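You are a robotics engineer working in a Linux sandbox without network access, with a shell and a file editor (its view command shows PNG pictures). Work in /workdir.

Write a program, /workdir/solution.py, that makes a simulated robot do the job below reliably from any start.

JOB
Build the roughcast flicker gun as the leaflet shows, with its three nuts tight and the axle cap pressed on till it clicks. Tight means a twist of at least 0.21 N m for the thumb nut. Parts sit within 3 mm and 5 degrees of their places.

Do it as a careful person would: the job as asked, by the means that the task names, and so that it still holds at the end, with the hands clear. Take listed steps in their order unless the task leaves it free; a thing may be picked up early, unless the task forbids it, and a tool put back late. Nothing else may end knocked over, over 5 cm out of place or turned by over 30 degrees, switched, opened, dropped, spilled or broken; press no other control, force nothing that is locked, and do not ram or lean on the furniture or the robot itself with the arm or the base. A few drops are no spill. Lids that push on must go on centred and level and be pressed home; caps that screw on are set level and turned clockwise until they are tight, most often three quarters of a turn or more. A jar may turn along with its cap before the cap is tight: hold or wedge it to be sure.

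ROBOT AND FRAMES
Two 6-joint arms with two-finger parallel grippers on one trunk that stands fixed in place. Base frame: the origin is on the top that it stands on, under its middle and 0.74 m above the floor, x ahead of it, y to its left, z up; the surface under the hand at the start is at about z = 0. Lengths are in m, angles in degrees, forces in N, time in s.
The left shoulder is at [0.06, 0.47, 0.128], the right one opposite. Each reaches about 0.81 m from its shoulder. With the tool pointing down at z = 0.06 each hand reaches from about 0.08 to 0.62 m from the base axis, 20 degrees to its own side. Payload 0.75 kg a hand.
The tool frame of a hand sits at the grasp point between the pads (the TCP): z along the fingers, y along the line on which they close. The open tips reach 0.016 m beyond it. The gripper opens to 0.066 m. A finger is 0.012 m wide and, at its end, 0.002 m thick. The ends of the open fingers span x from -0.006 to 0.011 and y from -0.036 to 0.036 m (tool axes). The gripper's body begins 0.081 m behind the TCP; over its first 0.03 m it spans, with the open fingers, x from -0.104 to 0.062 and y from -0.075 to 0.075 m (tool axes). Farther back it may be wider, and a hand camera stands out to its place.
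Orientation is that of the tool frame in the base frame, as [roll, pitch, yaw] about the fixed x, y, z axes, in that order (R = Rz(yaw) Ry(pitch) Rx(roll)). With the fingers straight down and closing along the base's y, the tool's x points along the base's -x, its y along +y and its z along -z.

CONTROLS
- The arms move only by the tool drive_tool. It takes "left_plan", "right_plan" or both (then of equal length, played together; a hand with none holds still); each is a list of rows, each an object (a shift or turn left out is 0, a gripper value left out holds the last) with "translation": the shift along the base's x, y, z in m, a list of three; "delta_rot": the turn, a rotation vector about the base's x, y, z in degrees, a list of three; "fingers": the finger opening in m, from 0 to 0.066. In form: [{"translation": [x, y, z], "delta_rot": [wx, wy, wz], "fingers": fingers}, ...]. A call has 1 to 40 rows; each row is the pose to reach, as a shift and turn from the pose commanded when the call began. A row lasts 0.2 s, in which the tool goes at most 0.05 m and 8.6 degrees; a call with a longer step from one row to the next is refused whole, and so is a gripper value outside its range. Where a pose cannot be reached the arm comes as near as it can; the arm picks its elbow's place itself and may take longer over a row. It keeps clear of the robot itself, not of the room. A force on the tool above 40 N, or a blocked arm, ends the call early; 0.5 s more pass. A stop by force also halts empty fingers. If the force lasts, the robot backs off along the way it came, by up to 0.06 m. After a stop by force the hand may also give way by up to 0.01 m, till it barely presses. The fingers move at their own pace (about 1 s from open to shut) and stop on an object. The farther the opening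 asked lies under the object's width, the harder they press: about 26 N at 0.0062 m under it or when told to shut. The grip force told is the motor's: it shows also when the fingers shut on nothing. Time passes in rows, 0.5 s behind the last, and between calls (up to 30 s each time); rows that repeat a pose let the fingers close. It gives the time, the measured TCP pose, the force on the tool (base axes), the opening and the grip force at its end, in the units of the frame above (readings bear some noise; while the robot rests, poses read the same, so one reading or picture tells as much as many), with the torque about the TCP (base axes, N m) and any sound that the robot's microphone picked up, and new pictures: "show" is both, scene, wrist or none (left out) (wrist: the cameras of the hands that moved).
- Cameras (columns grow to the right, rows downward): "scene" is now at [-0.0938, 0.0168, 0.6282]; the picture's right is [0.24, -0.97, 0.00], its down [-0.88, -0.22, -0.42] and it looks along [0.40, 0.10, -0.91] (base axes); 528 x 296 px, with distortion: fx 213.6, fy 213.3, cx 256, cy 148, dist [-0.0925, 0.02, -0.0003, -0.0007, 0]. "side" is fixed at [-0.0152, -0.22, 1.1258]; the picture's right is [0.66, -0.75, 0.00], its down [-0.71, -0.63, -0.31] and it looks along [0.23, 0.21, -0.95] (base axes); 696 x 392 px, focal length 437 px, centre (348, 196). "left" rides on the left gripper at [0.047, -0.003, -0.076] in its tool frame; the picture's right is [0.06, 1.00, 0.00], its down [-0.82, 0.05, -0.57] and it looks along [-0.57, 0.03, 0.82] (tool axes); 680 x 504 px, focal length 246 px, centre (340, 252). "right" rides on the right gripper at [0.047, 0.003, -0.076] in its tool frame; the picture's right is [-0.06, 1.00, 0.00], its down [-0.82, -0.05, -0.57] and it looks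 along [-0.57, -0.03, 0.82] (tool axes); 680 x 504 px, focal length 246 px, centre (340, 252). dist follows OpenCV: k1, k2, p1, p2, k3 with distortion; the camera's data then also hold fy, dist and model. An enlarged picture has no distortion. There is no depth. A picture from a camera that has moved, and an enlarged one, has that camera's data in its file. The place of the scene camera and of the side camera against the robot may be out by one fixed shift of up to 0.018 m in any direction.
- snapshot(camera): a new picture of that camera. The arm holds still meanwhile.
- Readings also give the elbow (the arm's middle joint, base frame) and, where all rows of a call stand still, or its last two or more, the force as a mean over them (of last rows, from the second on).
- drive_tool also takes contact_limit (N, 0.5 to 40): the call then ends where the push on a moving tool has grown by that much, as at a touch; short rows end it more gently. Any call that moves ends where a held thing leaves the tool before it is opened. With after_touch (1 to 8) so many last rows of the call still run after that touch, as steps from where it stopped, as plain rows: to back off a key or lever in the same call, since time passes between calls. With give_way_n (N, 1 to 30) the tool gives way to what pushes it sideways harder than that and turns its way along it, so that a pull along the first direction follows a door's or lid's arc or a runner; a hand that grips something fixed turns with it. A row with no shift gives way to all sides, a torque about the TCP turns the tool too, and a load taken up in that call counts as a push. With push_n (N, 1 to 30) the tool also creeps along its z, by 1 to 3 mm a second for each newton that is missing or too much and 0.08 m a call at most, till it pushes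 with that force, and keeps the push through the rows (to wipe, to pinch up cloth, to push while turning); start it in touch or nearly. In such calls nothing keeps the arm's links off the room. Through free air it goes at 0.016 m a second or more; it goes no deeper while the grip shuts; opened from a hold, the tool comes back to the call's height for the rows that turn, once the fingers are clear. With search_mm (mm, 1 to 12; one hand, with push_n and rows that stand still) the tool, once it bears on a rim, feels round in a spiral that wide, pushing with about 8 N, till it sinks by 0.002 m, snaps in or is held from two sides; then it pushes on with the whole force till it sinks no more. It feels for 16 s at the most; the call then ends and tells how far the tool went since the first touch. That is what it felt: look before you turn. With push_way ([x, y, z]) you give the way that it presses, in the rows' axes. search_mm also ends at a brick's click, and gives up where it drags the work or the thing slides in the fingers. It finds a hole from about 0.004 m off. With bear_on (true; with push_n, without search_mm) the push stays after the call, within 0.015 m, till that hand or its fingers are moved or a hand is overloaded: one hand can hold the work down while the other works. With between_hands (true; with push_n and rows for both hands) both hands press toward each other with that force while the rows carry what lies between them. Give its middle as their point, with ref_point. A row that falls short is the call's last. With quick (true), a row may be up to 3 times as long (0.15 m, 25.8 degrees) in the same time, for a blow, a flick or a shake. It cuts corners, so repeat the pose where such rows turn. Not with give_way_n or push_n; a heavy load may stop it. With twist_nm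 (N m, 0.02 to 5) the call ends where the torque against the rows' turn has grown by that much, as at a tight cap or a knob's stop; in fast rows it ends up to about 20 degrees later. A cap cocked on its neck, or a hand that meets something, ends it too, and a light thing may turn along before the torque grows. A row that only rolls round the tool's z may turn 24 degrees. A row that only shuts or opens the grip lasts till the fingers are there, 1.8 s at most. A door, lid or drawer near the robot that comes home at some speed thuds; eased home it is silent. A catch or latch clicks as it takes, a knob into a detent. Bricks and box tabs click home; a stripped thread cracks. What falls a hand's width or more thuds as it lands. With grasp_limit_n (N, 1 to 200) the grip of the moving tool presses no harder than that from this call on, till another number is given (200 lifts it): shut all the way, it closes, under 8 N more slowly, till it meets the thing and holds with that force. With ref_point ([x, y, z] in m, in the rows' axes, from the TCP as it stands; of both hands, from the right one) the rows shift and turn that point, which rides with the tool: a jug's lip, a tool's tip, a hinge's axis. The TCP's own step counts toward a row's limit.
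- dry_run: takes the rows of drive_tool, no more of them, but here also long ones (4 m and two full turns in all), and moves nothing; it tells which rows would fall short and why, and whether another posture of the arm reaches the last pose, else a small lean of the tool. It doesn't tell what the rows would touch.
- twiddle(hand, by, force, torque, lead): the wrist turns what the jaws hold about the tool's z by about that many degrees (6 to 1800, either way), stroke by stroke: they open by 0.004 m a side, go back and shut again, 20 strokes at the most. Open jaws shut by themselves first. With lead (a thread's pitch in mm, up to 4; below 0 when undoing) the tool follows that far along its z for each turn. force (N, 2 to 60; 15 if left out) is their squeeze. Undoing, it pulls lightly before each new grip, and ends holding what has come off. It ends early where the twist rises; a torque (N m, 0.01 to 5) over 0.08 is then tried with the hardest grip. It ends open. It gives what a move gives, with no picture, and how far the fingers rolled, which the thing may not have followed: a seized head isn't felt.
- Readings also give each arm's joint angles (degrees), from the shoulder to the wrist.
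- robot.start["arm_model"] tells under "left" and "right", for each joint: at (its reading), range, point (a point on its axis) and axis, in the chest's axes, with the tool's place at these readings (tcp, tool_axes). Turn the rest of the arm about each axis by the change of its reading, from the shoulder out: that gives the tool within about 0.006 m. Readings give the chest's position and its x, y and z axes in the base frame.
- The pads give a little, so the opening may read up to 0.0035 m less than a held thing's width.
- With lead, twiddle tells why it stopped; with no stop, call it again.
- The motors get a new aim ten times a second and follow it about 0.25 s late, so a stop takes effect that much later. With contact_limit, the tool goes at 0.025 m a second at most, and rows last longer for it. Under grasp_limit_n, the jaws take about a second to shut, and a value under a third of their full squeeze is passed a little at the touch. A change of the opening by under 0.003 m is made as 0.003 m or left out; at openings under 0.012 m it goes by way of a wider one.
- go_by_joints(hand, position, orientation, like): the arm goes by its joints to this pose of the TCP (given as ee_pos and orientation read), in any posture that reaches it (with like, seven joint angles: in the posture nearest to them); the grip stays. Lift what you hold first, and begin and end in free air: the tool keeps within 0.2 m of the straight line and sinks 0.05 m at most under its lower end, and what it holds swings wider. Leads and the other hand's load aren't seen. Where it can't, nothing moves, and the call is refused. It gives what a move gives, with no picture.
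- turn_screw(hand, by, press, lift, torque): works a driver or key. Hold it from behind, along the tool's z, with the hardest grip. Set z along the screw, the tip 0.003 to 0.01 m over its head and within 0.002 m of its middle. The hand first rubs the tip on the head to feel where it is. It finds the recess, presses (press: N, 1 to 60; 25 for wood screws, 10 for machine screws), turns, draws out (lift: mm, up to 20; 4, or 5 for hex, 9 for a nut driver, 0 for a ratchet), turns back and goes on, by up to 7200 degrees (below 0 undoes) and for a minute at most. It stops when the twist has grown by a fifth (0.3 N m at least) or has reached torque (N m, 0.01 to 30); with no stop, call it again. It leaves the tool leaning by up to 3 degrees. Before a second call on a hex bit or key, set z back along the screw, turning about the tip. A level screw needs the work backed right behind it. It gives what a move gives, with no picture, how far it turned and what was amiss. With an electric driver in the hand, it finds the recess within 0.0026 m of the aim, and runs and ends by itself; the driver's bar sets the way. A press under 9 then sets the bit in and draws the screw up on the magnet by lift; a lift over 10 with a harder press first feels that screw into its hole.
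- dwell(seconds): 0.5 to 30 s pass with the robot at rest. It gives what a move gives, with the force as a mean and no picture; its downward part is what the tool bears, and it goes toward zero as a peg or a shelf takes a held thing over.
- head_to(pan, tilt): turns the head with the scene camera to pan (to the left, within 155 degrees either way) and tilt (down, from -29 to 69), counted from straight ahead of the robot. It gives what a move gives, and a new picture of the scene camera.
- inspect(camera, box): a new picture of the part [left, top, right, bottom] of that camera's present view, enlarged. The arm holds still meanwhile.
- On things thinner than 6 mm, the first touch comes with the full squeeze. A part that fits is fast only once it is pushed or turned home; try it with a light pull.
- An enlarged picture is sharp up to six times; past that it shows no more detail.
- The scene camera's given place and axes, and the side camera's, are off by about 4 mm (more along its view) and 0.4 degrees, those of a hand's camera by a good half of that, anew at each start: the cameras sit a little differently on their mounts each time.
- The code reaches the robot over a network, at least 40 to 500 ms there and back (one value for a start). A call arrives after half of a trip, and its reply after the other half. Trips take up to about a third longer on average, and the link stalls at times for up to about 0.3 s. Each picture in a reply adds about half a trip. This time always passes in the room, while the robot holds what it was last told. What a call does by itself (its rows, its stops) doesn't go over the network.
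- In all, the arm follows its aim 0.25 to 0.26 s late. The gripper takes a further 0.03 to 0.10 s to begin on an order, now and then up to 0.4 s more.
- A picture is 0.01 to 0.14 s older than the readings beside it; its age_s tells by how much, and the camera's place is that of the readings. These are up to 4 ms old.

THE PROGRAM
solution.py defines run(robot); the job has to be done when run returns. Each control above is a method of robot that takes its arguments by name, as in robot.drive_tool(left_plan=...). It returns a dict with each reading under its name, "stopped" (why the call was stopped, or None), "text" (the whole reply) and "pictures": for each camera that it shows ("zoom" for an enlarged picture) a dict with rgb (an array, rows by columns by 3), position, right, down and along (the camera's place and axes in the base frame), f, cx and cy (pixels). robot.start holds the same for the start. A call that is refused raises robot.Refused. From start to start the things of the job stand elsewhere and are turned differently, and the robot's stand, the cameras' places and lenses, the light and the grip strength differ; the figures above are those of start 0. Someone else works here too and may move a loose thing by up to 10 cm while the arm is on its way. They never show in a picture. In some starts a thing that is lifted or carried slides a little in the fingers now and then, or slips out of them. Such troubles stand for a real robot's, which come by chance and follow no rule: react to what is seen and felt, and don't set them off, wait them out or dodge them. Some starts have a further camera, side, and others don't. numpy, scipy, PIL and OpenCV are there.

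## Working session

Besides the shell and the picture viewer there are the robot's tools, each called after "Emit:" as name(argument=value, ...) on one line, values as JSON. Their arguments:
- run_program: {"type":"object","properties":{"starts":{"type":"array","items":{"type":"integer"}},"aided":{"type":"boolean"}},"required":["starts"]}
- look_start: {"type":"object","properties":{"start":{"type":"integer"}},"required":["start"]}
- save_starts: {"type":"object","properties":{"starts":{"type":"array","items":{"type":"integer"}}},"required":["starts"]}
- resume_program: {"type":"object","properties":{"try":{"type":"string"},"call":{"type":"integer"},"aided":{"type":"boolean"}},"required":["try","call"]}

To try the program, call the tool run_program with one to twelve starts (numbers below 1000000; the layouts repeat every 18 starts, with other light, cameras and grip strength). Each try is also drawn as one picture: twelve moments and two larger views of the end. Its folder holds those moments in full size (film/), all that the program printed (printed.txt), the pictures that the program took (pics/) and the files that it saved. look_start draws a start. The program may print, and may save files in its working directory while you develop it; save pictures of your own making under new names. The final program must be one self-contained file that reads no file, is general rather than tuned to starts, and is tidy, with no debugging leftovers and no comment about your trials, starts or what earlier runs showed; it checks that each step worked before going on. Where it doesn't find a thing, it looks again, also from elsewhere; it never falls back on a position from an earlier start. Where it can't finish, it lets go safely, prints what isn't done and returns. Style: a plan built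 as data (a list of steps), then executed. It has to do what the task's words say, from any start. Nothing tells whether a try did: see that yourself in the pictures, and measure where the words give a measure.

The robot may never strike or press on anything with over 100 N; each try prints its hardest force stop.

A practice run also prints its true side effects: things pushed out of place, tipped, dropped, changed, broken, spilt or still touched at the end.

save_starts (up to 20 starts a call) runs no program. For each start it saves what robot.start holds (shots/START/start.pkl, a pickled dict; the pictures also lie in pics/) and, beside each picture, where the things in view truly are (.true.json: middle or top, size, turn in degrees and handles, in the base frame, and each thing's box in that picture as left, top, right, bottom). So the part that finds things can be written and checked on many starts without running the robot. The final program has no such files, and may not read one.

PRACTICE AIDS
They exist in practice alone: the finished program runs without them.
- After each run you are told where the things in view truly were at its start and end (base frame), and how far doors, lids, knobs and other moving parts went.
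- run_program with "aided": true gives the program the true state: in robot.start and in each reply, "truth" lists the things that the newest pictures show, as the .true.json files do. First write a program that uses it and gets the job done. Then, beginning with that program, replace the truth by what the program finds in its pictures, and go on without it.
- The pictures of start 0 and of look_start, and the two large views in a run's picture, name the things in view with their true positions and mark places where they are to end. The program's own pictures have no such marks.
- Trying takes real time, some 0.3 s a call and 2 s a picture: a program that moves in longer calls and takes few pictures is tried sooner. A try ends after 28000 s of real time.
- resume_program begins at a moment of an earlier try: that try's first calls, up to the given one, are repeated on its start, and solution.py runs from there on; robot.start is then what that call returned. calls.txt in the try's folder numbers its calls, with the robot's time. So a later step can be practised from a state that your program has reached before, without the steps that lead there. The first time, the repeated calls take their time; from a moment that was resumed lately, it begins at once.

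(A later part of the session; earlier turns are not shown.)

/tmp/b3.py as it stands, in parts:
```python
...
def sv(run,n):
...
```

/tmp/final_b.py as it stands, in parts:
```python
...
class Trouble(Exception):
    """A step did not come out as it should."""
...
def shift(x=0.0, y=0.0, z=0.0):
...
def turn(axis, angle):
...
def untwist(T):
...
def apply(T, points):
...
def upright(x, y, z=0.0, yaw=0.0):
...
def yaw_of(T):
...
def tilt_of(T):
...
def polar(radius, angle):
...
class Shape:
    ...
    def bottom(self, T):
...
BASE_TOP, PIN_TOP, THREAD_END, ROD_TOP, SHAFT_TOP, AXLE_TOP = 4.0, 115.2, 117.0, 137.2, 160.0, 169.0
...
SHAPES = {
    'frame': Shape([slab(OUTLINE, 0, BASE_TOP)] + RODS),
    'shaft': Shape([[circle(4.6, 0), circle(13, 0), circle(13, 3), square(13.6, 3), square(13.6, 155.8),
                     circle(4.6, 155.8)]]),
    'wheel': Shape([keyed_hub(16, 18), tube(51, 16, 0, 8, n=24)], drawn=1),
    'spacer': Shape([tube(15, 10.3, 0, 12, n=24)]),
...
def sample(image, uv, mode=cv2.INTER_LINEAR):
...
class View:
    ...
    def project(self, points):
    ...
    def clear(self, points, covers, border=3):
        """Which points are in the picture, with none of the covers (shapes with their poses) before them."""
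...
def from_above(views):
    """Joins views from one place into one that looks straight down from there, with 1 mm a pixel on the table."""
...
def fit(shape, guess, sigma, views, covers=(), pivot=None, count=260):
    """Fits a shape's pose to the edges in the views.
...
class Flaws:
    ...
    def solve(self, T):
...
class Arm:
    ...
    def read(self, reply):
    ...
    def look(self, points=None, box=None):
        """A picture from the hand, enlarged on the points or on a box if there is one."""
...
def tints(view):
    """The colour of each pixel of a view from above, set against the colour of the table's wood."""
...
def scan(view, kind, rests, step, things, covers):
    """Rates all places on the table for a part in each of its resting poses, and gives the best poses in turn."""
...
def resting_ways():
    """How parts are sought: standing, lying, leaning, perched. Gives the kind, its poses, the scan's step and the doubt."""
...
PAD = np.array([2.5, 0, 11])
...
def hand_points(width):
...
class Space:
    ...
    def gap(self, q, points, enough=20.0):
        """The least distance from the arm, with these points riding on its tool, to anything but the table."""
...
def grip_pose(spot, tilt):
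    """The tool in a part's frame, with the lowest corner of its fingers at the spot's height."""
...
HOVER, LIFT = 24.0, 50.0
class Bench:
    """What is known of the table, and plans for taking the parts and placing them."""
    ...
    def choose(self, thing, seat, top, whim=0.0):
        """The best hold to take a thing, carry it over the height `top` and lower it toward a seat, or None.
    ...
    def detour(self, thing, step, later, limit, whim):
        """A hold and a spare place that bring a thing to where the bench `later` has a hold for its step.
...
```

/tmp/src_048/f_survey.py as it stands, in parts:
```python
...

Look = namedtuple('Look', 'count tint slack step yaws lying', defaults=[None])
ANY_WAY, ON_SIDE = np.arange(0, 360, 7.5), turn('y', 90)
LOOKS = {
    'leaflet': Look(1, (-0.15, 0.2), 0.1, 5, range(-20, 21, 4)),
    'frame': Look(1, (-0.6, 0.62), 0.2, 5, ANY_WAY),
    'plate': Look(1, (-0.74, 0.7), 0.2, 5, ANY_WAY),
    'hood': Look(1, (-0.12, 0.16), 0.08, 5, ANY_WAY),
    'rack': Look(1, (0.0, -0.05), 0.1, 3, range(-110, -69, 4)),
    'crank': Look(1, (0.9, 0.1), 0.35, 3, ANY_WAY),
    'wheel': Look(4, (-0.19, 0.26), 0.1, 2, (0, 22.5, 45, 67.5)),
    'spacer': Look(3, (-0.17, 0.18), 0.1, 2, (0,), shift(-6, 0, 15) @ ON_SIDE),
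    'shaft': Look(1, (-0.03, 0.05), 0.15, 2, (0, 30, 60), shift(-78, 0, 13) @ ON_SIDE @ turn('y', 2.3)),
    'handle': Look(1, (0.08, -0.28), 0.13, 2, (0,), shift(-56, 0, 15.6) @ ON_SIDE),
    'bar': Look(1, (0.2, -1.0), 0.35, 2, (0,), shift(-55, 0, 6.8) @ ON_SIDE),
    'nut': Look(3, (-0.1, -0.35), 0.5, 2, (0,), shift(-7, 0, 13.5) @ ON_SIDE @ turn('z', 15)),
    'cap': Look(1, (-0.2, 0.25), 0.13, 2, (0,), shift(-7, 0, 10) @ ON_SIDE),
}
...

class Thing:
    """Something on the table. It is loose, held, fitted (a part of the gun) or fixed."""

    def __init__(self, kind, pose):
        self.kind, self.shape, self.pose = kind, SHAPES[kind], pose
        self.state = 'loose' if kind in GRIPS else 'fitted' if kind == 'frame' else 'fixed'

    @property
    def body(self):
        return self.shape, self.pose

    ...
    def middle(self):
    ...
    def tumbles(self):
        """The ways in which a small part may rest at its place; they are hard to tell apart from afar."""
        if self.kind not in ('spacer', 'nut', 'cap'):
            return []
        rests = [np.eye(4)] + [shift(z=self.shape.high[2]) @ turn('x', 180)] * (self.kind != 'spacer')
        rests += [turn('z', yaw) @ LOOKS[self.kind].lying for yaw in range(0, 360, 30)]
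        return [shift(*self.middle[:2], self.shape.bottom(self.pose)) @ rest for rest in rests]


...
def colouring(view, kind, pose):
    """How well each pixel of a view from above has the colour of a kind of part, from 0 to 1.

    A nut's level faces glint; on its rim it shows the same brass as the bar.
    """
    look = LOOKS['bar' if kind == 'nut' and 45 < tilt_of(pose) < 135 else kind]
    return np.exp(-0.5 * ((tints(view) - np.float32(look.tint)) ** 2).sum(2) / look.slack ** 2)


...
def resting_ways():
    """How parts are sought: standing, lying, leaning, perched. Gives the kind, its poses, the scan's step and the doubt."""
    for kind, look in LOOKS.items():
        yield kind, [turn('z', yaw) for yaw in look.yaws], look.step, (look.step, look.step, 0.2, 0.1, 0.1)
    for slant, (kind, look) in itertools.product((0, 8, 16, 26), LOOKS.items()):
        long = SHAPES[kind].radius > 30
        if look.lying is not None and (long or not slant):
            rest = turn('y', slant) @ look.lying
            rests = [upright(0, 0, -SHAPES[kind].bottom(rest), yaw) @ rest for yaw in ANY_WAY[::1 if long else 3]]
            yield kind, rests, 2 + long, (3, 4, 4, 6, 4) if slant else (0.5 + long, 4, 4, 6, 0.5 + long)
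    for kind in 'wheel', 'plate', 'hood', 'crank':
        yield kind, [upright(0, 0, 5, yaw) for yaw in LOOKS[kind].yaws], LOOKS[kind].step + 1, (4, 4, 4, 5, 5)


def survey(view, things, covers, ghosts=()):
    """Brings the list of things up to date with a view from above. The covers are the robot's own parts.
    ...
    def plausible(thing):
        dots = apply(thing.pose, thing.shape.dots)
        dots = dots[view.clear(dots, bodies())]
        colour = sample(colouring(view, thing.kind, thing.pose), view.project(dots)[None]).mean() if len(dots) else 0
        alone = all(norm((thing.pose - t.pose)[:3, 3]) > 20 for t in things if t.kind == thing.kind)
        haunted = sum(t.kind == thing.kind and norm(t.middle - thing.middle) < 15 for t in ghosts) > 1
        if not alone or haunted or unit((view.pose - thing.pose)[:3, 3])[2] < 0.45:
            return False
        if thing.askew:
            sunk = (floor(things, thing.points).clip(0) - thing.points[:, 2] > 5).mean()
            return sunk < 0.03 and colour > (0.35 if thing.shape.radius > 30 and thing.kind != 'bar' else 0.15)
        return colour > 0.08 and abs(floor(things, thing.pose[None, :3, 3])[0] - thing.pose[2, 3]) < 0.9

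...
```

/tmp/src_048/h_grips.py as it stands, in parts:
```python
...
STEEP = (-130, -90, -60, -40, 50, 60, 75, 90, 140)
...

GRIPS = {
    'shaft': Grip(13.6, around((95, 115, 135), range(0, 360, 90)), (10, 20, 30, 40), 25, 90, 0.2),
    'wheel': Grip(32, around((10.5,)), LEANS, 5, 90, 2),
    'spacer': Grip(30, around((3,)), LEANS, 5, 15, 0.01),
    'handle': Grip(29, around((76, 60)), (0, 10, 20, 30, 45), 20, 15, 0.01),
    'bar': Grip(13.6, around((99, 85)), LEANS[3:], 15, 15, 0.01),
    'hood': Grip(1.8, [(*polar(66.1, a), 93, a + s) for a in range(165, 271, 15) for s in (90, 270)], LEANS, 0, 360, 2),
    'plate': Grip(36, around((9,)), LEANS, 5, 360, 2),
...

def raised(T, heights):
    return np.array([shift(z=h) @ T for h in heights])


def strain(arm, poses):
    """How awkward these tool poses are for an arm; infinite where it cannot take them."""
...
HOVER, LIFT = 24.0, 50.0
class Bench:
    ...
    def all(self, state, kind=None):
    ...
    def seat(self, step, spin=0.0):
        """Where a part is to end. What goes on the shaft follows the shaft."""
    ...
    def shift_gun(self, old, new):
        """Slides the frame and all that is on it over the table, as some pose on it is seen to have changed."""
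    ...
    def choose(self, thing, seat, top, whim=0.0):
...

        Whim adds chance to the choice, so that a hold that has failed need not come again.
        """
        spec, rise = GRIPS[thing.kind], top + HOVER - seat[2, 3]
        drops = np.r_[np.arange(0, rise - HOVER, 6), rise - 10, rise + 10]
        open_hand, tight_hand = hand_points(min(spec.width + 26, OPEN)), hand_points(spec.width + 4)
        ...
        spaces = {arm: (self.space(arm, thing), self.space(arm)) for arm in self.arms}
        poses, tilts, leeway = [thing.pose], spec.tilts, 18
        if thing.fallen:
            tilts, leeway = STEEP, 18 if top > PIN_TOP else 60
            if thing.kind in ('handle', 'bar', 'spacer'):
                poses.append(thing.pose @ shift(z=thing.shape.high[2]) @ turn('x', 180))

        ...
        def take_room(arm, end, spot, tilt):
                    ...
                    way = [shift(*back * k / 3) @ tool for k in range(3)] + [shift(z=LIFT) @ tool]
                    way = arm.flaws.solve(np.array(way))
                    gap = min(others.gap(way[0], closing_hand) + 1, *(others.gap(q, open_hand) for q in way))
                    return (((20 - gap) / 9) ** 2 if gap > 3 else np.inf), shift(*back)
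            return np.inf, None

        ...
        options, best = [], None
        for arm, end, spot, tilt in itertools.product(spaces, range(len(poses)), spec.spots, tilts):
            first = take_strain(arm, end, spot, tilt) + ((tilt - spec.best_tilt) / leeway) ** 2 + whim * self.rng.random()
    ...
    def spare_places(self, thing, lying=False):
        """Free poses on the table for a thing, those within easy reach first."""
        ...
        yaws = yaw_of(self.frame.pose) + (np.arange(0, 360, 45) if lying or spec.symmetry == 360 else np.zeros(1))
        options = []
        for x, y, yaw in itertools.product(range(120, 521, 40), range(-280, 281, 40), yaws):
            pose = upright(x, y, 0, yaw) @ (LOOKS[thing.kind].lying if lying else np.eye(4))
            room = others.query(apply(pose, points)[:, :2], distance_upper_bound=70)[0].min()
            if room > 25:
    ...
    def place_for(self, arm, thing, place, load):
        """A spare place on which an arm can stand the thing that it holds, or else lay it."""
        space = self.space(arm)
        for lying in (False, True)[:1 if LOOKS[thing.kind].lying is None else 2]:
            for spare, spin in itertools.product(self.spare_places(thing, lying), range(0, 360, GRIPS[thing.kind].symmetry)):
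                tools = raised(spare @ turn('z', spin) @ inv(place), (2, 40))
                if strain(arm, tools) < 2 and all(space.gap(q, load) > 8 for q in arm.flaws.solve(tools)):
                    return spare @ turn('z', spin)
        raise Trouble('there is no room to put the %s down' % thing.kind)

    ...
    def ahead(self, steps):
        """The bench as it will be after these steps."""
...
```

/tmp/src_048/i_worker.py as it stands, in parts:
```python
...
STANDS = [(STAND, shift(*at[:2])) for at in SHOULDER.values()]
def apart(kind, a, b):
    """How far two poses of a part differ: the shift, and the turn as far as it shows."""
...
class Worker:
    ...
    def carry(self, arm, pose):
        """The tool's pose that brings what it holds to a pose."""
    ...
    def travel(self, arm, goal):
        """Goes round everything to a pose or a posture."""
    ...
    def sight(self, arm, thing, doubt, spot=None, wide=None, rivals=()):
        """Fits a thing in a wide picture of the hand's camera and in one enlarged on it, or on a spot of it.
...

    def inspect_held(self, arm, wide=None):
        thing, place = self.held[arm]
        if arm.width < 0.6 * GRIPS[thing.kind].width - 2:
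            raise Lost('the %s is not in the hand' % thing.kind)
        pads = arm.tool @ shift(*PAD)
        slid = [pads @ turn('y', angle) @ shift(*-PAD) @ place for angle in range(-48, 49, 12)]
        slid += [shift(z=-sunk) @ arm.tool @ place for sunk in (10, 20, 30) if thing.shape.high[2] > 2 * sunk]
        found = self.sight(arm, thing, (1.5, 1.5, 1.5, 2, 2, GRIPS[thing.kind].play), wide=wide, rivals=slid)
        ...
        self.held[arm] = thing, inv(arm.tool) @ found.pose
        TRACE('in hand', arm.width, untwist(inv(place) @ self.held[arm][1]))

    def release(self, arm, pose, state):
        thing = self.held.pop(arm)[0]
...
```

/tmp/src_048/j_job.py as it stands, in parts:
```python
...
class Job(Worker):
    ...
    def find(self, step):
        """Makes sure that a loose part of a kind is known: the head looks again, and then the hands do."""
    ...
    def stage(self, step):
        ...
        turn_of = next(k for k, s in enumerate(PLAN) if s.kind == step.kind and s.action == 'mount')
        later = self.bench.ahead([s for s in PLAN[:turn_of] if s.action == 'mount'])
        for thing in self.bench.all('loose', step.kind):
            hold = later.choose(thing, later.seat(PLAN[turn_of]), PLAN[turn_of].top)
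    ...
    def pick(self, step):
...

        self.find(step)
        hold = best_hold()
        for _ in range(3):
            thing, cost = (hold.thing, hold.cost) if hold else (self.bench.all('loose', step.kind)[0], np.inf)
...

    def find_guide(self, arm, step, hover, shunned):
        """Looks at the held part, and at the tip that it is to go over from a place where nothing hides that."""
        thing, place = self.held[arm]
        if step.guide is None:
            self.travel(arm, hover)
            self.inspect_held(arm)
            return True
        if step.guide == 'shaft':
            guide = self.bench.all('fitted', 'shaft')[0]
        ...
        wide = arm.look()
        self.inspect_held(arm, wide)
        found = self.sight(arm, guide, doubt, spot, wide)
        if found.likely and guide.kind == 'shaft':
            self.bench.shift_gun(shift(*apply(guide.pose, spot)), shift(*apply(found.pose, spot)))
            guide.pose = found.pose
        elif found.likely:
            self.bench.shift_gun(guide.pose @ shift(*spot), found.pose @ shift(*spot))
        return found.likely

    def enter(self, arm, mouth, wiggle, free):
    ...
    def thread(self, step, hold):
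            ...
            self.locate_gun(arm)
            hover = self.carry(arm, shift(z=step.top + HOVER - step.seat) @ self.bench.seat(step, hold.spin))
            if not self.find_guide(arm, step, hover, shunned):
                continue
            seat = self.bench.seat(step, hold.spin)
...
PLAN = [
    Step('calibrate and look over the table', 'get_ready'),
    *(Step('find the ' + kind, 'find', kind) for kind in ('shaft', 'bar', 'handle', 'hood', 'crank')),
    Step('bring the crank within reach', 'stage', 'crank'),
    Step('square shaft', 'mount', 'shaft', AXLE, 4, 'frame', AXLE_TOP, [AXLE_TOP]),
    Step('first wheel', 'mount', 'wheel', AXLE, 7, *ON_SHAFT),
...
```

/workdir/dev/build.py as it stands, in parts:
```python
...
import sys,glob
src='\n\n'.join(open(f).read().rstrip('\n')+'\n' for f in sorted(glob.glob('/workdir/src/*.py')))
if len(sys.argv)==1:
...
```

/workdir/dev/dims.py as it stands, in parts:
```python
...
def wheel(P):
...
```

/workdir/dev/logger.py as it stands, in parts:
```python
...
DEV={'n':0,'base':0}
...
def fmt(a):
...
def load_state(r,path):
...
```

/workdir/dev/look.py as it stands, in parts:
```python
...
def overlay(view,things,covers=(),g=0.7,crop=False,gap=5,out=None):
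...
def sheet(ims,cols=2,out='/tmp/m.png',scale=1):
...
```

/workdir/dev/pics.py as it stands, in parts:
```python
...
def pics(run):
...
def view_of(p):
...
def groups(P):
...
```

View /tmp/m.png

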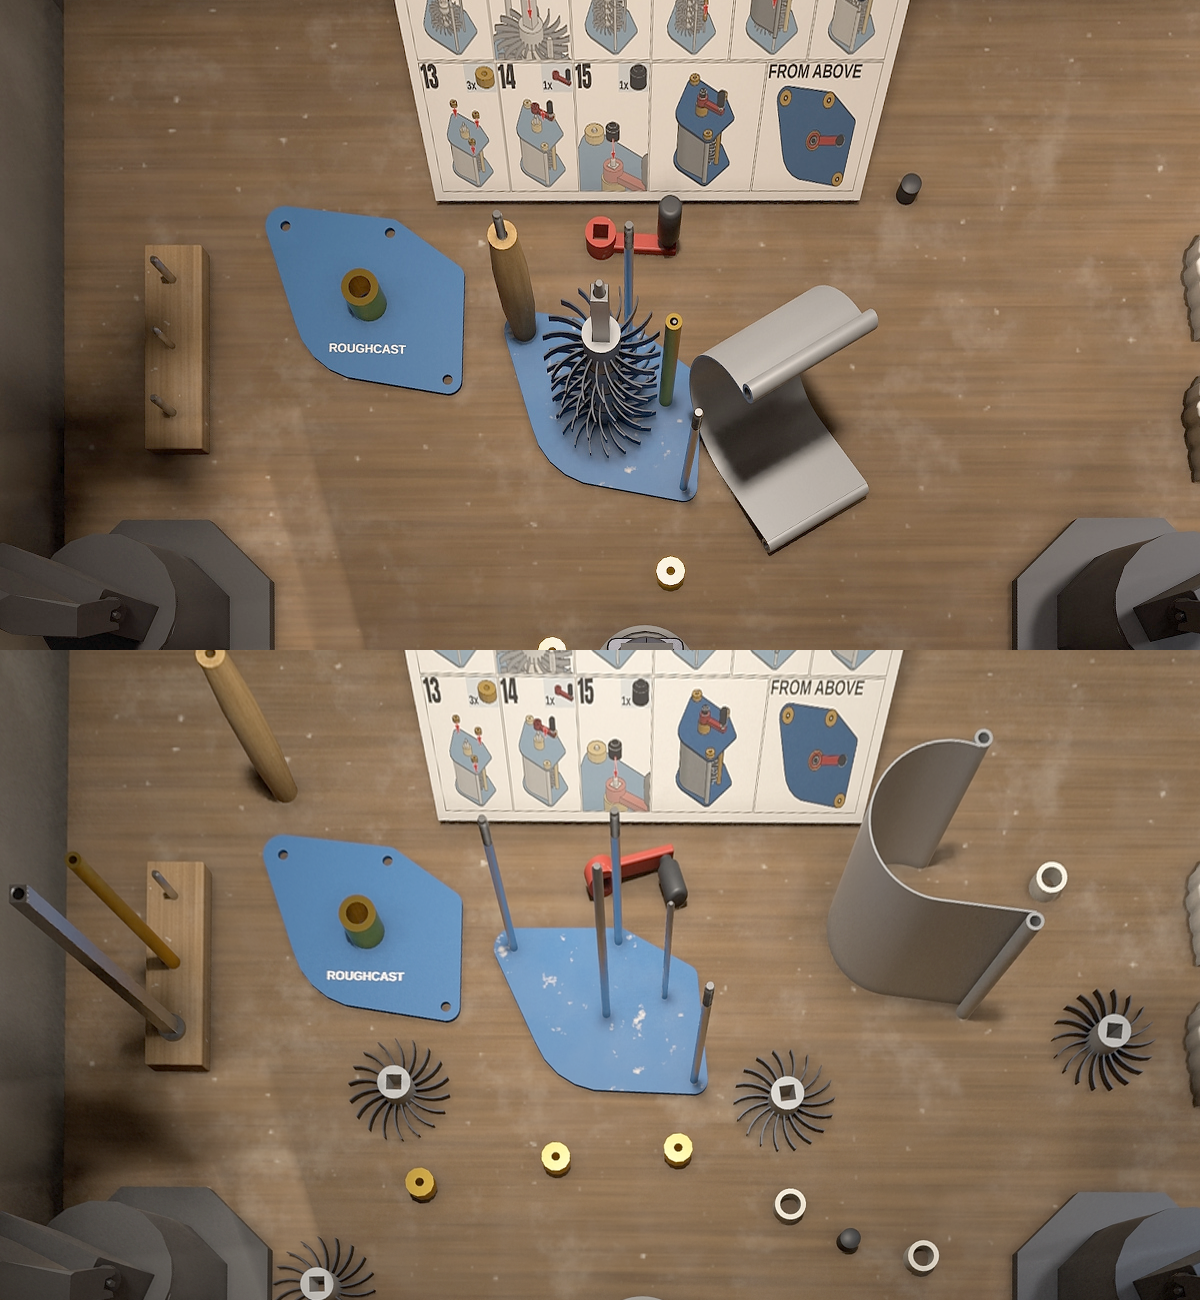

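```bash
cd /workdir && cat > /tmp/ed1.py <<'E'
import re
def sub(f,a,b):
    s=open('/workdir/src/'+f).read(); assert s.count(a)==1,(f,a,s.count(a)); open('/workdir/src/'+f,'w').write(s.replace(a,b))
F='f_survey.py'
sub(F,"defaults=[None])","defaults=[()])")
sub(F,"0.08, 5, ANY_WAY),\n    'rack'","0.08, 5, ANY_WAY, [turn('x', 90) @ turn('z', a) for a in (9.4, 247.1)]),\n    'rack'")
sub(F,"0.35, 3, ANY_WAY),","0.35, 3, ANY_WAY, [turn('y', 3.6) @ turn('x', a) for a in (90, -90)]),")
sub(F,"(0,), shift(-6, 0, 15) @ ON_SIDE)","(0,), [ON_SIDE])")
sub(F,"shift(-78, 0, 13) @ ON_SIDE @ turn('y', 2.3))","[ON_SIDE @ turn('y', 2.3)])")
sub(F,"shift(-56, 0, 15.6) @ ON_SIDE)","[ON_SIDE])")
sub(F,"shift(-55, 0, 6.8) @ ON_SIDE)","[ON_SIDE])")
sub(F,"shift(-7, 0, 13.5) @ ON_SIDE @ turn('z', 15))","[ON_SIDE @ turn('z', 15)])")
sub(F,"shift(-7, 0, 10) @ ON_SIDE)","[ON_SIDE])")
sub(F,"""

class Thing:""",'''

def laid(kind, slant=0):
    """The poses in which a part lies on its side, with its middle over the origin."""
    shape, turns = SHAPES[kind], [turn('y', slant) @ T for T in LOOKS[kind].lying]
    return [shift(*-apply(T, shape.middle)[:2], -shape.bottom(T)) @ T for T in turns]


class Thing:''')
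sub(F,"rests += [turn('z', yaw) @ LOOKS[self.kind].lying for yaw in range(0, 360, 30)]","rests += [turn('z', yaw) @ rest for rest in laid(self.kind) for yaw in range(0, 360, 30)]")
sub(F,"""        long = SHAPES[kind].radius > 30
        if look.lying is not None and (long or not slant):
            rest = turn('y', slant) @ look.lying
            rests = [upright(0, 0, -SHAPES[kind].bottom(rest), yaw) @ rest for yaw in ANY_WAY[::1 if long else 3]]
            yield kind, rests, 2 + long, (3, 4, 4, 6, 4) if slant else (0.5 + long, 4, 4, 6, 0.5 + long)
""","""        for rest in laid(kind, slant) if kind in ('shaft', 'handle', 'bar') or not slant else ():
            long, steep = SHAPES[kind].radius > 30, abs(rest[2, :3])
            tight = 3.5 if slant else 0.5 + long
            rests = [turn('z', yaw) @ rest for yaw in ANY_WAY[::1 if long else 3]]
            yield kind, rests, max(2 + long, look.step), np.r_[4 + (tight - 4) * steep, tight + (6 - tight) * steep[:2]]
""")
H='h_grips.py'
sub(H,"""        for x, y, yaw in itertools.product(range(120, 521, 40), range(-280, 281, 40), yaws):
            pose = upright(x, y, 0, yaw) @ (LOOKS[thing.kind].lying if lying else np.eye(4))
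""","""        for x, y, yaw, rest in itertools.product(range(120, 521, 40), range(-280, 281, 40), yaws, rests):
            pose = upright(x, y, 0, yaw) @ rest
""")
sub(H,"""        options = []
        for x, y, yaw, rest""","""        rests, options = laid(thing.kind) if lying else [np.eye(4)], []
        for x, y, yaw, rest""")
sub(H,'''or else lay it."""
        space = self.space(arm)
        for lying in (False, True)[:1 if LOOKS[thing.kind].lying is None else 2]:
            for spare, spin in itertools.product(self.spare_places(thing, lying), range(0, 360, GRIPS[thing.kind].symmetry)):
                tools = raised(spare @ turn('z', spin) @ inv(place), (2, 40))
                if strain(arm, tools) < 2 and all(space.gap(q, load) > 8 for q in arm.flaws.solve(tools)):
                    return spare @ turn('z', spin)
''','''or else lay it, or else set it aslant."""
        space = self.space(arm)
        for lean, lying in itertools.product((0, 15, -15, 30, -30, 45, -45), (False, True)):
            for spare, spin in itertools.product(self.spare_places(thing, lying), range(0, 360, GRIPS[thing.kind].symmetry)):
                pose = spare @ turn('z', spin) @ inv(place) @ pivoted(place, lean)
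                pose = shift(z=-thing.shape.bottom(pose)) @ pose
                tools = raised(pose @ inv(place), (2, 40))
                if strain(arm, tools) < 2 and all(space.gap(q, load) > 8 for q in arm.flaws.solve(tools)):
                    return pose
''')
sub(H,"""def raised(""",'''def pivoted(place, angle):
    """A part's place in the tool frame, after it has turned between the pads."""
    return shift(*PAD) @ turn('y', angle) @ shift(*-PAD) @ place


def raised(''')
W='i_worker.py'
sub(W,"""    def inspect_held(self, arm, wide=None):
""",'''    def inspect_held(self, arm, wide=None):
        """Sees how a part sits in the hand; tells whether that is much as it was thought."""
''')
sub(W,"""        pads = arm.tool @ shift(*PAD)
        slid = [pads @ turn('y', angle) @ shift(*-PAD) @ place for angle in range(-48, 49, 12)]
""","""        slid = [arm.tool @ pivoted(place, angle) for angle in range(-48, 49, 12)]
""")
sub(W,"""untwist(inv(place) @ self.held[arm][1]))
""","""untwist(inv(place) @ self.held[arm][1]))
        return max(apart(thing.kind, place, self.held[arm][1])) < 5
""")
J='j_job.py'
sub(J,'''        later = self.bench.ahead([s for s in PLAN[:turn_of] if s.action == 'mount'])
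''','''        self.find(step)
        later = self.bench.ahead([s for s in PLAN[:turn_of] if s.action == 'mount'])
''')
sub(J,"('shaft', 'bar', 'handle', 'hood', 'crank'))","('shaft', 'bar', 'handle', 'hood'))")
sub(J,'''    def find_guide(self, arm, step, hover, shunned):
        """Looks at the held part, and at the tip that it is to go over from a place where nothing hides that."""
        thing, place = self.held[arm]
        if step.guide is None:
            self.travel(arm, hover)
            self.inspect_held(arm)
            return True
''','''    def find_guide(self, step, hold, shunned):
        """Looks at the held part, and at the tip that it is to go over from a place where nothing hides that.

        Tells whether both are where they were thought to be; a surprise has to be borne out by another look.
        """
        arm, (thing, place) = hold.arm, self.held[hold.arm]
        if tilt_of(hold.grip @ place) > 15:
            raise Trouble('the %s has turned in the fingers' % thing.kind)
        hover = self.carry(arm, shift(z=step.top + HOVER - step.seat) @ self.bench.seat(step, hold.spin))
        if step.guide is None:
            self.travel(arm, hover)
            return self.inspect_held(arm)
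''')
sub(J,'''        self.inspect_held(arm, wide)
        found = self.sight(arm, guide, doubt, spot, wide)
        if found.likely and guide.kind == 'shaft':
            self.bench.shift_gun(shift(*apply(guide.pose, spot)), shift(*apply(found.pose, spot)))
            guide.pose = found.pose
        elif found.likely:
            self.bench.shift_gun(guide.pose @ shift(*spot), found.pose @ shift(*spot))
        return found.likely
''','''        steady = self.inspect_held(arm, wide)
        found = self.sight(arm, guide, doubt, spot, wide)
        old, new = guide.pose @ shift(*spot), found.pose @ shift(*spot)
        if found.likely and guide.kind == 'shaft':
            self.bench.shift_gun(shift(*old[:3, 3]), shift(*new[:3, 3]))
            guide.pose = found.pose
        elif found.likely:
            self.bench.shift_gun(old, new)
        return steady and found.likely and norm((new - old)[:2, 3]) < 3.3 and abs(yaw_of(inv(old) @ new)) < 4.5
''')
sub(J,'''            hover = self.carry(arm, shift(z=step.top + HOVER - step.seat) @ self.bench.seat(step, hold.spin))
            if not self.find_guide(arm, step, hover, shunned):
''','''            if not any(self.find_guide(step, hold, shunned) for _ in range(3)):
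''')
E
python3 /tmp/ed1.py && cat > /tmp/b4.py <<'E'
__name__='x'
exec(open('/tmp/b3.py').read())
for k in LOOKS: print(k,[T[:3,3].round(1) for T in laid(k)])
v,things,c=sv('042_start79',81)
G=groups(pics('048_start105')); g=[g for g in G if g[0][0]==134][0]; w=from_above([view_of(p) for p in g[1:]])
ims=[]
for view,th in ((v,things),(w,[Thing('post',np.eye(4))])):
    t0=time.time(); old=list(th); h=survey(view,th,STANDS)
    print([(t.kind,t.middle.round(),round(tilt_of(t.pose))) for t in th if t not in old],h,time.time()-t0)
    for t in th:
        if t.fallen:
            f=fit(t.shape,t.pose,(1,1,1,1,1,1),[view],STANDS+[o.body for o in th if o is not t]); dots=apply(t.pose,t.shape.dots); dots=dots[view.clear(dots,[o.body for o in th if o is not t])]
            print(t.kind,f.merit,f.seen,t.shape.bottom(t.pose),sample(colouring(view,t.kind,t.pose),view.project(dots)[None]).mean())
            ims.append(overlay(view,[t.body],crop=True,gap=3))
if ims: sheet(ims)
E
python3 /tmp/b4.py
```

```text
leaflet []
frame []
plate []
hood [array([-10.4,  56.5,  67. ]), array([ 5.2, 56.5, 52.7])]
rack []
crank [array([-30.7,  25. ,  15. ]), array([-30.7, -25. ,  15. ])]
wheel []
spacer [array([-6.,  0., 15.])]
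shaft [array([-77.8,   0. ,  13.1])]
handle [array([-56.3,   0. ,  15.6])]
bar [array([-55.5,   0. ,   6.8])]
nut [array([-7. ,  0. , 13.5])]
cap [array([-8.,  0., 10.])]
[('cap', array([ 495., -266.,    8.]), 0)] {} 36.41323184967041
[('leaflet', array([597., -11., 128.]), 0), ('frame', array([326.,  39.,  84.]), 0), ('plate', array([410., 277.,  13.]), 0), ('hood', array([ 408., -263.,   56.]), 0), ('rack', array([367., 455.,  22.]), 0), ('wheel', array([248., 239.,   9.]), 0), ('wheel', array([ 298., -461.,    9.]), 0), ('wheel', array([ 52., 314.,   9.]), 0), ('wheel', array([ 238., -143.,    9.]), 0), ('spacer', array([ 452., -404.,    6.]), 0), ('spacer', array([  81., -278.,    6.]), 0), ('spacer', array([ 132., -148.,    6.]), 0), ('shaft', array([303., 457.,  92.]), 0), ('handle', array([549., 354.,  56.]), 0), ('bar', array([368., 456.,  69.]), 0), ('nut', array([153., 216.,   7.]), 0), ('nut', array([186., -37.,   7.]), 0), ('nut', array([178.,  83.,   7.]), 0), ('cap', array([  98., -206.,    8.]), 0), ('crank', array([442.,   3.,  13.]), 90)] {} 42.995688915252686
crank 1.1378829006470097 0.8153846153846154 -0.37581691851197974 0.45700192
```

```bash
cd /workdir && cat > /tmp/b5.py <<'E'
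__name__='x'
exec(open('/tmp/b3.py').read())
v,things,c=sv('042_start79',81)
things=[t for t in things if t.kind!='hood']
bodies=STANDS+[t.body for t in things]; ims=[]
for kind,rests,step,doubt in resting_ways():
    if kind!='hood' or tilt_of(rests[0])<45: continue
    t0=time.time()
    for T in itertools.islice(scan(v,kind,rests,step,things,bodies),4):
        f=fit(SHAPES[kind],T,(*doubt,3),[v],bodies); t=Thing(kind,f.pose)
        dots=apply(t.pose,t.shape.dots); dots=dots[v.clear(dots,bodies)]
        print(apply(T,t.shape.middle).round(),t.middle.round(),f.score,f.firm,f.seen,sample(colouring(v,t.kind,t.pose),v.project(dots)[None]).mean(),t.shape.bottom(t.pose))
        ims.append(overlay(v,[t.body],crop=True,gap=3))
    print(time.time()-t0)
print(tints(v)[520:560:10,1000:1040:10].round(2).tolist(), tints(v)[600:660:20,1000:1040:10].round(2).tolist())
if ims: sheet(ims[:4])
E
python3 /tmp/b5.py
```

```text
[ 240. -130.   67.] [ 241. -131.   66.] 0.8018876498115823 0.7219108230044003 0.9769230769230769 0.2876727 -1.1328451277383635
[ 365. -125.   67.] [ 365. -125.   68.] 0.26649616253839353 0.06650609885098978 0.9923076923076924 0.09458925 -3.179166103310493
[620. 635.  67.] [619. 636.  67.] 0.1674477986028548 0.07021276663822824 0.7153846153846154 0.8347956 -1.229327972007411
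[ 195. -165.   67.] [ 209. -155.   67.] 0.4962497462912261 0.25429109188698357 0.9846153846153847 0.18262039 -7.722392009561375
11.922847032546997
[ 200. -165.   44.] [ 204. -166.   45.] 0.27658310180880374 0.1412019433697975 1.026923076923077 0.13430396 -0.556573629355718
[620. 635.  44.] [631. 623.  44.] 0.25514667373335526 0.05041727489402371 0.9692307692307691 0.86368895 -2.725575648973063
[ 240. -200.   44.] [ 240. -198.   44.] 0.2740487171757619 0.16025545332891608 0.9730769230769231 0.14053944 -3.6423811767359098
[645. 660.  44.] [645. 660.  44.] 0.18150300728746604 0.09083849421602633 0.7730769230769231 0.71235096 -0.13678980487882342
12.242385864257812
[[[-0.20000000298023224, 0.25999999046325684], [-0.009999999776482582, 0.019999999552965164], [0.0, -0.009999999776482582], [0.009999999776482582, -0.05000000074505806]], [[-0.17000000178813934, 0.20000000298023224], [-0.0, -0.009999999776482582], [0.0, 0.0], [0.009999999776482582, -0.009999999776482582]], [[-0.23999999463558197, 0.2800000011920929], [0.029999999329447746, -0.07999999821186066], [0.009999999776482582, -0.0], [-0.0, -0.019999999552965164]], [[-0.20000000298023224, 0.28999999165534973], [0.03999999910593033, -0.10000000149011612], [0.009999999776482582, -0.019999999552965164], [0.009999999776482582, -0.029999999329447746]]] [[[-0.2199999988079071, 0.28999999165534973], [-0.23999999463558197, 0.28999999165534973], [-0.25, 0.30000001192092896], [-0.25, 0.30000001192092896]], [[-0.25, 0.3100000023841858], [-0.25, 0.3100000023841858], [-0.25, 0.3100000023841858], [-0.25, 0.3100000023841858]], [[-0.25, 0.3100000023841858], [-0.25, 0.3100000023841858], [-0.25, 0.3100000023841858], [-0.25, 0.3100000023841858]]]
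```

```bash
cd /workdir && cat > /tmp/ed2.py <<'E'
def sub(f,a,b):
    s=open('/workdir/src/'+f).read(); assert s.count(a)==1,(f,a,s.count(a)); open('/workdir/src/'+f,'w').write(s.replace(a,b))
F='f_survey.py'
sub(F,'''    A nut's level faces glint; on its rim it shows the same brass as the bar.
    """
    look = LOOKS['bar' if kind == 'nut' and 45 < tilt_of(pose) < 135 else kind]
''','''    On its side a part catches the light otherwise: a nut shows the brass of the bar, the hood the grey of a wheel.
    """
    look = LOOKS[{'nut': 'bar', 'hood': 'wheel'}.get(kind, kind) if 45 < tilt_of(pose) < 135 else kind]
''')
sub(F,"colour > (0.35 if thing.shape.radius > 30 and thing.kind != 'bar' else 0.15)","colour > (0.35 if thing.kind in ('shaft', 'handle', 'wheel', 'plate') else 0.15)")
E
python3 /tmp/ed2.py; python3 /tmp/b4.py | tail -4; cat > /tmp/b6.py <<'E'
__name__='x'
exec(open('/tmp/b3.py').read())
import types,os
v,things,c=sv('042_start79',81); survey(v,things,STANDS)
hood=[t for t in things if t.kind=='hood'][0]
os.chdir('/tmp'); exec(open('/workdir/dev/logger.py').read())
r=types.SimpleNamespace(start={},last={'time_s':0},log=[]); DEV['r']=r
job=load_state(r,'/workdir/runs/042_start79/state_s16.pkl'); b=job.bench
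b.things[:]=[t for t in b.things if t.kind!='hood']+[hood]
step=PLAN[16]; print(step.name)
t0=time.time(); h=b.choose(hood,b.seat(step),step.top); print(h and (h.cost,h.arm.side,fmt(h.grip),h.drop),time.time()-t0)
t0=time.time(); w=b.detour(hood,step,b,h.cost if h else np.inf,0); print(w and (w[0].cost,w[0].arm.side,fmt(w[0].grip),fmt(w[1])),time.time()-t0)
E
python3 /tmp/b6.py
```

```text
[('cap', array([ 495., -266.,    8.]), 0), ('hood', array([ 241., -131.,   66.]), 90)] {} 27.025057077407837
hood 1.5377620639306424 0.9538461538461538 -1.1328451277383635 0.79613626
[('leaflet', array([597., -11., 128.]), 0), ('frame', array([326.,  39.,  84.]), 0), ('plate', array([410., 277.,  13.]), 0), ('hood', array([ 408., -263.,   56.]), 0), ('rack', array([367., 455.,  22.]), 0), ('wheel', array([248., 239.,   9.]), 0), ('wheel', array([ 298., -461.,    9.]), 0), ('wheel', array([ 52., 314.,   9.]), 0), ('wheel', array([ 238., -143.,    9.]), 0), ('spacer', array([ 452., -404.,    6.]), 0), ('spacer', array([  81., -278.,    6.]), 0), ('spacer', array([ 132., -148.,    6.]), 0), ('shaft', array([303., 457.,  92.]), 0), ('handle', array([549., 354.,  56.]), 0), ('bar', array([368., 456.,  69.]), 0), ('nut', array([153., 216.,   7.]), 0), ('nut', array([186., -37.,   7.]), 0), ('nut', array([178.,  83.,   7.]), 0), ('cap', array([  98., -206.,    8.]), 0), ('crank', array([442.,   3.,  13.]), 90)] {} 36.94140434265137
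crank 1.1378829006470097 0.8153846153846154 -0.37581691851197974 0.45700192
hood
None 0.9082551002502441
(np.float64(9.57350946601591), 'right', '<-65.6 -10.5 91.1 y105.0 t50.0>', '<114.8 -234.3 52.7 y19.5 t90.0>') 53.686286211013794
```

```bash
cd /workdir && cat > /tmp/ed3.py <<'E'
def sub(f,a,b):
    s=open('/workdir/src/'+f).read(); assert s.count(a)==1,(f,a,s.count(a)); open('/workdir/src/'+f,'w').write(s.replace(a,b))
H='h_grips.py'
sub(H,'''

GRIPS = {''','''

def on_wall(heights, angles):
    """Spots for the fingertips on the hood's wall."""
    return [(*polar(66.1, a), z, a + side) for z in heights for a in angles for side in (90, 270)]


GRIPS = {''')
sub(H,"[(*polar(66.1, a), 93, a + s) for a in range(165, 271, 15) for s in (90, 270)]","on_wall((93,), range(165, 271, 15))")
sub(H,'''        poses, tilts, leeway = [thing.pose], spec.tilts, 18
        if thing.fallen:
            tilts, leeway = STEEP, 18 if top > PIN_TOP else 60
''','''        poses, spots, tilts, leeway = [thing.pose], spec.spots, spec.tilts, 18
        if thing.fallen:
            tilts, leeway = STEEP, 18 if top > PIN_TOP else 60
            if thing.kind == 'hood':
                spots = on_wall((5, 95), range(105, 271, 15))
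''')
sub(H,"range(len(poses)), spec.spots, tilts)","range(len(poses)), spots, tilts)")
sub(H,'''                    way = arm.flaws.solve(np.array(way))
''','''                    way = arm.flaws.solve(np.array(way))
                    if thing.fallen and min(everything.gap(q, open_hand) for q in way[:3]) < 3:
                        break
''')
E
python3 /tmp/ed3.py; python3 /tmp/b6.py
```

```text
hood
None 1.5016262531280518
None 120.69061470031738
```

```bash
cd /workdir && cat > /tmp/b7.py <<'E'
exec(open('/tmp/b6.py').read().split("t0=time")[0])
print(hood.pose.round(2))
oh=hand_points(27.8)
own=cKDTree(hood.shape.skin)
for z in (5,95,99):
  for tilt in (-140,-130,-120,-60,-50,-40,40,50,60,120,130,140):
    print(z,tilt,[round(own.query(apply(grip_pose(s,tilt),oh))[0].min(),1) for s in on_wall((z,),(135,180,255))])
for arm in b.arms:
    sp=b.space(arm,hood)
    for s in on_wall((5,95),range(105,271,15)):
        for tilt in (-140,-130,-120,-60,-50,-40,40,50,60,120,130,140):
            tool=hood.pose@grip_pose(s,tilt)
            if tilt_of(tool)<115 or own.query(apply(grip_pose(s,tilt),oh))[0].min()<3: continue
            st=strain(arm,raised(tool,(0,LIFT)))
            if st<np.inf: print(arm.side,s[2:],tilt,'%.1f'%st,'%.1f'%sp.gap(arm.flaws.solve(tool),oh),round(tilt_of(tool)))
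E
python3 /tmp/b7.py | sed 's/np.float64//g'
```

```text
hood
[[  -0.85    0.14   -0.51  278.43]
 [  -0.51    0.08    0.86 -174.69]
 [   0.17    0.99    0.     65.82]
 [   0.      0.      0.      1.  ]]
5 -140 [(9.4), (9.0), (10.2), (9.8), (11.6), (9.0)]
5 -130 [(4.4), (5.3), (4.0), (5.0), (1.7), (5.5)]
5 -120 [(0.6), (0.2), (0.6), (0.6), (0.8), (0.8)]
5 -60 [(0.3), (0.3), (0.2), (0.3), (0.2), (0.3)]
5 -50 [(0.4), (0.1), (0.4), (0.2), (0.2), (0.2)]
5 -40 [(0.5), (0.3), (0.5), (0.5), (0.5), (0.7)]
5 40 [(0.4), (0.2), (0.1), (0.5), (0.3), (0.2)]
5 50 [(0.3), (0.3), (0.5), (0.3), (0.5), (0.4)]
5 60 [(0.4), (0.5), (0.3), (0.5), (0.3), (0.2)]
5 120 [(0.4), (0.9), (0.6), (0.4), (0.6), (1.2)]
5 130 [(1.1), (1.2), (1.2), (1.0), (1.1), (7.3)]
5 140 [(5.4), (5.5), (5.8), (5.8), (6.0), (10.5)]
95 -140 [(0.4), (0.4), (0.4), (0.4), (0.4), (0.4)]
95 -130 [(0.6), (0.3), (0.5), (0.3), (0.7), (0.4)]
95 -120 [(0.4), (0.3), (0.4), (0.5), (0.5), (0.5)]
95 -60 [(0.7), (0.3), (0.7), (0.8), (1.0), (0.7)]
95 -50 [(1.4), (0.6), (1.3), (0.6), (8.4), (0.6)]
95 -40 [(6.0), (6.1), (5.8), (5.8), (11.6), (5.8)]
95 40 [(10.2), (9.5), (10.3), (9.6), (10.2), (13.1)]
95 50 [(5.3), (6.1), (4.9), (5.9), (4.9), (1.4)]
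95 60 [(0.5), (0.5), (0.7), (0.5), (0.7), (0.5)]
95 120 [(0.5), (0.2), (0.3), (0.6), (0.2), (0.3)]
95 130 [(0.4), (0.3), (0.5), (0.3), (0.5), (0.5)]
95 140 [(0.3), (0.1), (0.4), (0.4), (0.4), (0.3)]
99 -140 [(0.4), (0.5), (0.4), (0.3), (0.4), (0.4)]
99 -130 [(0.5), (0.2), (0.5), (0.4), (0.5), (0.4)]
99 -120 [(0.3), (0.3), (0.3), (0.6), (0.4), (0.2)]
99 -60 [(1.1), (0.1), (1.1), (1.2), (4.1), (1.2)]
99 -50 [(3.7), (4.1), (3.5), (3.5), (10.1), (3.5)]
99 -40 [(8.4), (8.5), (8.5), (8.4), (12.8), (8.5)]
99 40 [(11.1), (11.7), (11.1), (12.0), (11.1), (13.3)]
99 50 [(7.6), (7.4), (7.5), (7.4), (7.5), (2.9)]
99 60 [(1.1), (2.1), (2.6), (1.5), (2.3), (1.5)]
99 120 [(0.1), (0.5), (0.3), (0.5), (0.2), (0.3)]
99 130 [(0.3), (0.3), (0.3), (0.3), (0.3), (0.6)]
99 140 [(0.3), (0.1), (0.5), (0.3), (0.4), (0.3)]
left (95, 210) 50 2.9 0.7 119
left (95, 225) 40 3.4 0.5 122
left (95, 225) 50 2.3 0.7 129
left (95, 405) -40 3.2 0.8 122
left (95, 240) 40 3.3 0.4 127
left (95, 240) 50 1.7 0.4 136
left (95, 420) -40 3.0 0.5 127
left (95, 255) 40 4.7 0.3 130
left (95, 255) 50 1.6 0.4 140
left (95, 435) -40 4.3 0.4 130
left (95, 285) 40 9.1 -0.3 126
left (95, 285) 50 3.4 0.3 134
left (95, 465) -40 8.8 0.1 126
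left (95, 300) 40 7.8 -18.6 120
left (95, 300) 50 4.3 0.1 126
left (95, 480) -40 7.6 0.4 120
left (95, 315) 50 5.5 -24.5 116
right (5, 390) -130 5.5 20.0 119
right (5, 225) 140 4.8 20.0 122
right (5, 405) -140 3.7 20.0 122
right (5, 405) -130 3.3 20.0 129
right (5, 240) 140 3.2 20.0 127
right (5, 420) -140 2.8 20.0 127
right (5, 420) -130 2.2 20.0 136
right (5, 255) 140 2.4 20.0 130
right (5, 435) -140 2.2 20.0 130
right (5, 435) -130 1.7 20.0 140
right (5, 270) 140 2.0 20.0 129
right (5, 450) -140 1.9 20.0 129
right (5, 450) -130 1.4 20.0 139
right (5, 285) 140 1.8 20.0 126
right (5, 465) -140 1.8 -0.6 126
right (5, 465) -130 1.4 20.0 134
right (5, 300) 140 1.8 2.0 120
right (5, 480) -140 1.8 -19.0 120
right (5, 480) -130 1.4 0.0 126
right (5, 495) -130 1.5 -24.7 116
right (95, 210) 50 1.3 0.7 119
right (95, 225) 40 1.0 0.5 122
right (95, 225) 50 0.9 0.7 129
right (95, 405) -40 2.3 0.8 122
right (95, 240) 40 0.8 0.4 127
right (95, 240) 50 0.6 0.4 136
right (95, 420) -40 1.5 0.5 127
right (95, 255) 40 0.7 0.3 130
right (95, 255) 50 0.4 0.4 140
right (95, 435) -40 1.0 0.4 130
right (95, 270) 50 0.6 0.2 139
```

```bash
cd /workdir && cat > /tmp/b8.py <<'E'
exec(open('/tmp/b6.py').read().split("t0=time")[0])
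step=PLAN[16]
P=b.spare_places(hood,True); print(len(P))
for place in P[:24]:
    double=Thing('hood',place); then=Bench(b.arms,[t for t in b.things if t is not hood]+[double],b.walls)
    t0=time.time(); s=then.choose(double,then.seat(step),step.top); t1=time.time(); f=b.choose(hood,place,place[2,3]+10)
    print(fmt(place),place[:2,2].round(1),s and (round(s.cost,1),s.arm.side,fmt(s.grip)),f and (round(f.cost,1),fmt(f.grip)),'%.1f %.1f'%(t1-t0,time.time()-t1))
E
python3 /tmp/b8.py | sed 's/np.float64//g'
```

```text
hood
512
<192.2 -143.1 67.0 y6.8 t90.0> [-0. -1.] None ((8.6), '<-66.2 -8.4 5.2 y-75.0 t40.0>') 0.5 1.1
<207.7 -143.8 52.7 y-115.5 t90.0> [-0. -1.] None None 0.1 0.2
<143.8 -192.3 52.7 y-25.5 t90.0> [ 1. -0.] None None 0.2 0.2
<207.8 -256.9 67.0 y-173.2 t90.0> [0. 1.] None ((10.1), '<-66.2 -8.4 5.2 y-75.0 t40.0>') 0.5 1.4
<192.3 -256.2 52.7 y64.5 t90.0> [0. 1.] None None 1.5 0.5
<232.2 -143.1 67.0 y6.8 t90.0> [-0. -1.] None None 0.5 1.4
<247.7 -143.8 52.7 y-115.5 t90.0> [-0. -1.] None None 0.1 0.2
<247.8 -256.9 67.0 y-173.2 t90.0> [0. 1.] None ((10.0), '<-66.2 -8.4 5.2 y-75.0 t40.0>') 0.4 1.2
<232.3 -256.2 52.7 y64.5 t90.0> [0. 1.] None None 1.2 0.6
<183.8 -192.3 52.7 y-25.5 t90.0> [ 1. -0.] None None 0.2 0.2
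<103.8 -192.3 52.7 y-25.5 t90.0> [ 1. -0.] None None 0.3 0.2
<114.8 -234.3 52.7 y19.5 t90.0> [0.7 0.7] None ((9.2), '<-66.2 -8.4 5.2 y-75.0 t40.0>') 1.3 0.2
<272.2 -143.1 67.0 y6.8 t90.0> [-0. -1.] None None 0.4 1.7
<287.7 -143.8 52.7 y-115.5 t90.0> [-0. -1.] None None 0.1 0.2
<287.8 -256.9 67.0 y-173.2 t90.0> [0. 1.] None ((9.8), '<-66.2 -8.4 5.2 y-75.0 t40.0>') 0.4 1.5
<272.3 -256.2 52.7 y64.5 t90.0> [0. 1.] None None 1.3 0.5
<256.9 -192.2 67.0 y-83.2 t90.0> [-1.  0.] None ((8.2), '<-66.2 -8.4 5.2 y-75.0 t40.0>') 0.9 1.2
<296.9 -192.2 67.0 y-83.2 t90.0> [-1.  0.] None ((8.5), '<-66.1 9.0 5.2 y-90.0 t40.0>') 0.8 1.1
<216.9 -192.2 67.0 y-83.2 t90.0> [-1.  0.] None ((8.6), '<-66.1 9.0 5.2 y-90.0 t40.0>') 0.9 1.3
<223.8 -192.3 52.7 y-25.5 t90.0> [ 1. -0.] None None 0.1 0.2
<194.7 -154.2 67.0 y-38.2 t90.0> [-0.7 -0.7] None None 0.5 1.2
<152.3 -256.2 52.7 y64.5 t90.0> [0. 1.] None None 1.2 0.4
<256.9 -232.2 67.0 y-83.2 t90.0> [-1.  0.] None ((8.1), '<-66.2 -8.4 5.2 y-75.0 t40.0>') 0.8 1.4
<256.2 -247.7 52.7 y154.5 t90.0> [-1.  0.] None ((9.9), '<-66.2 -8.4 5.2 y-75.0 t40.0>') 0.1 0.3
```

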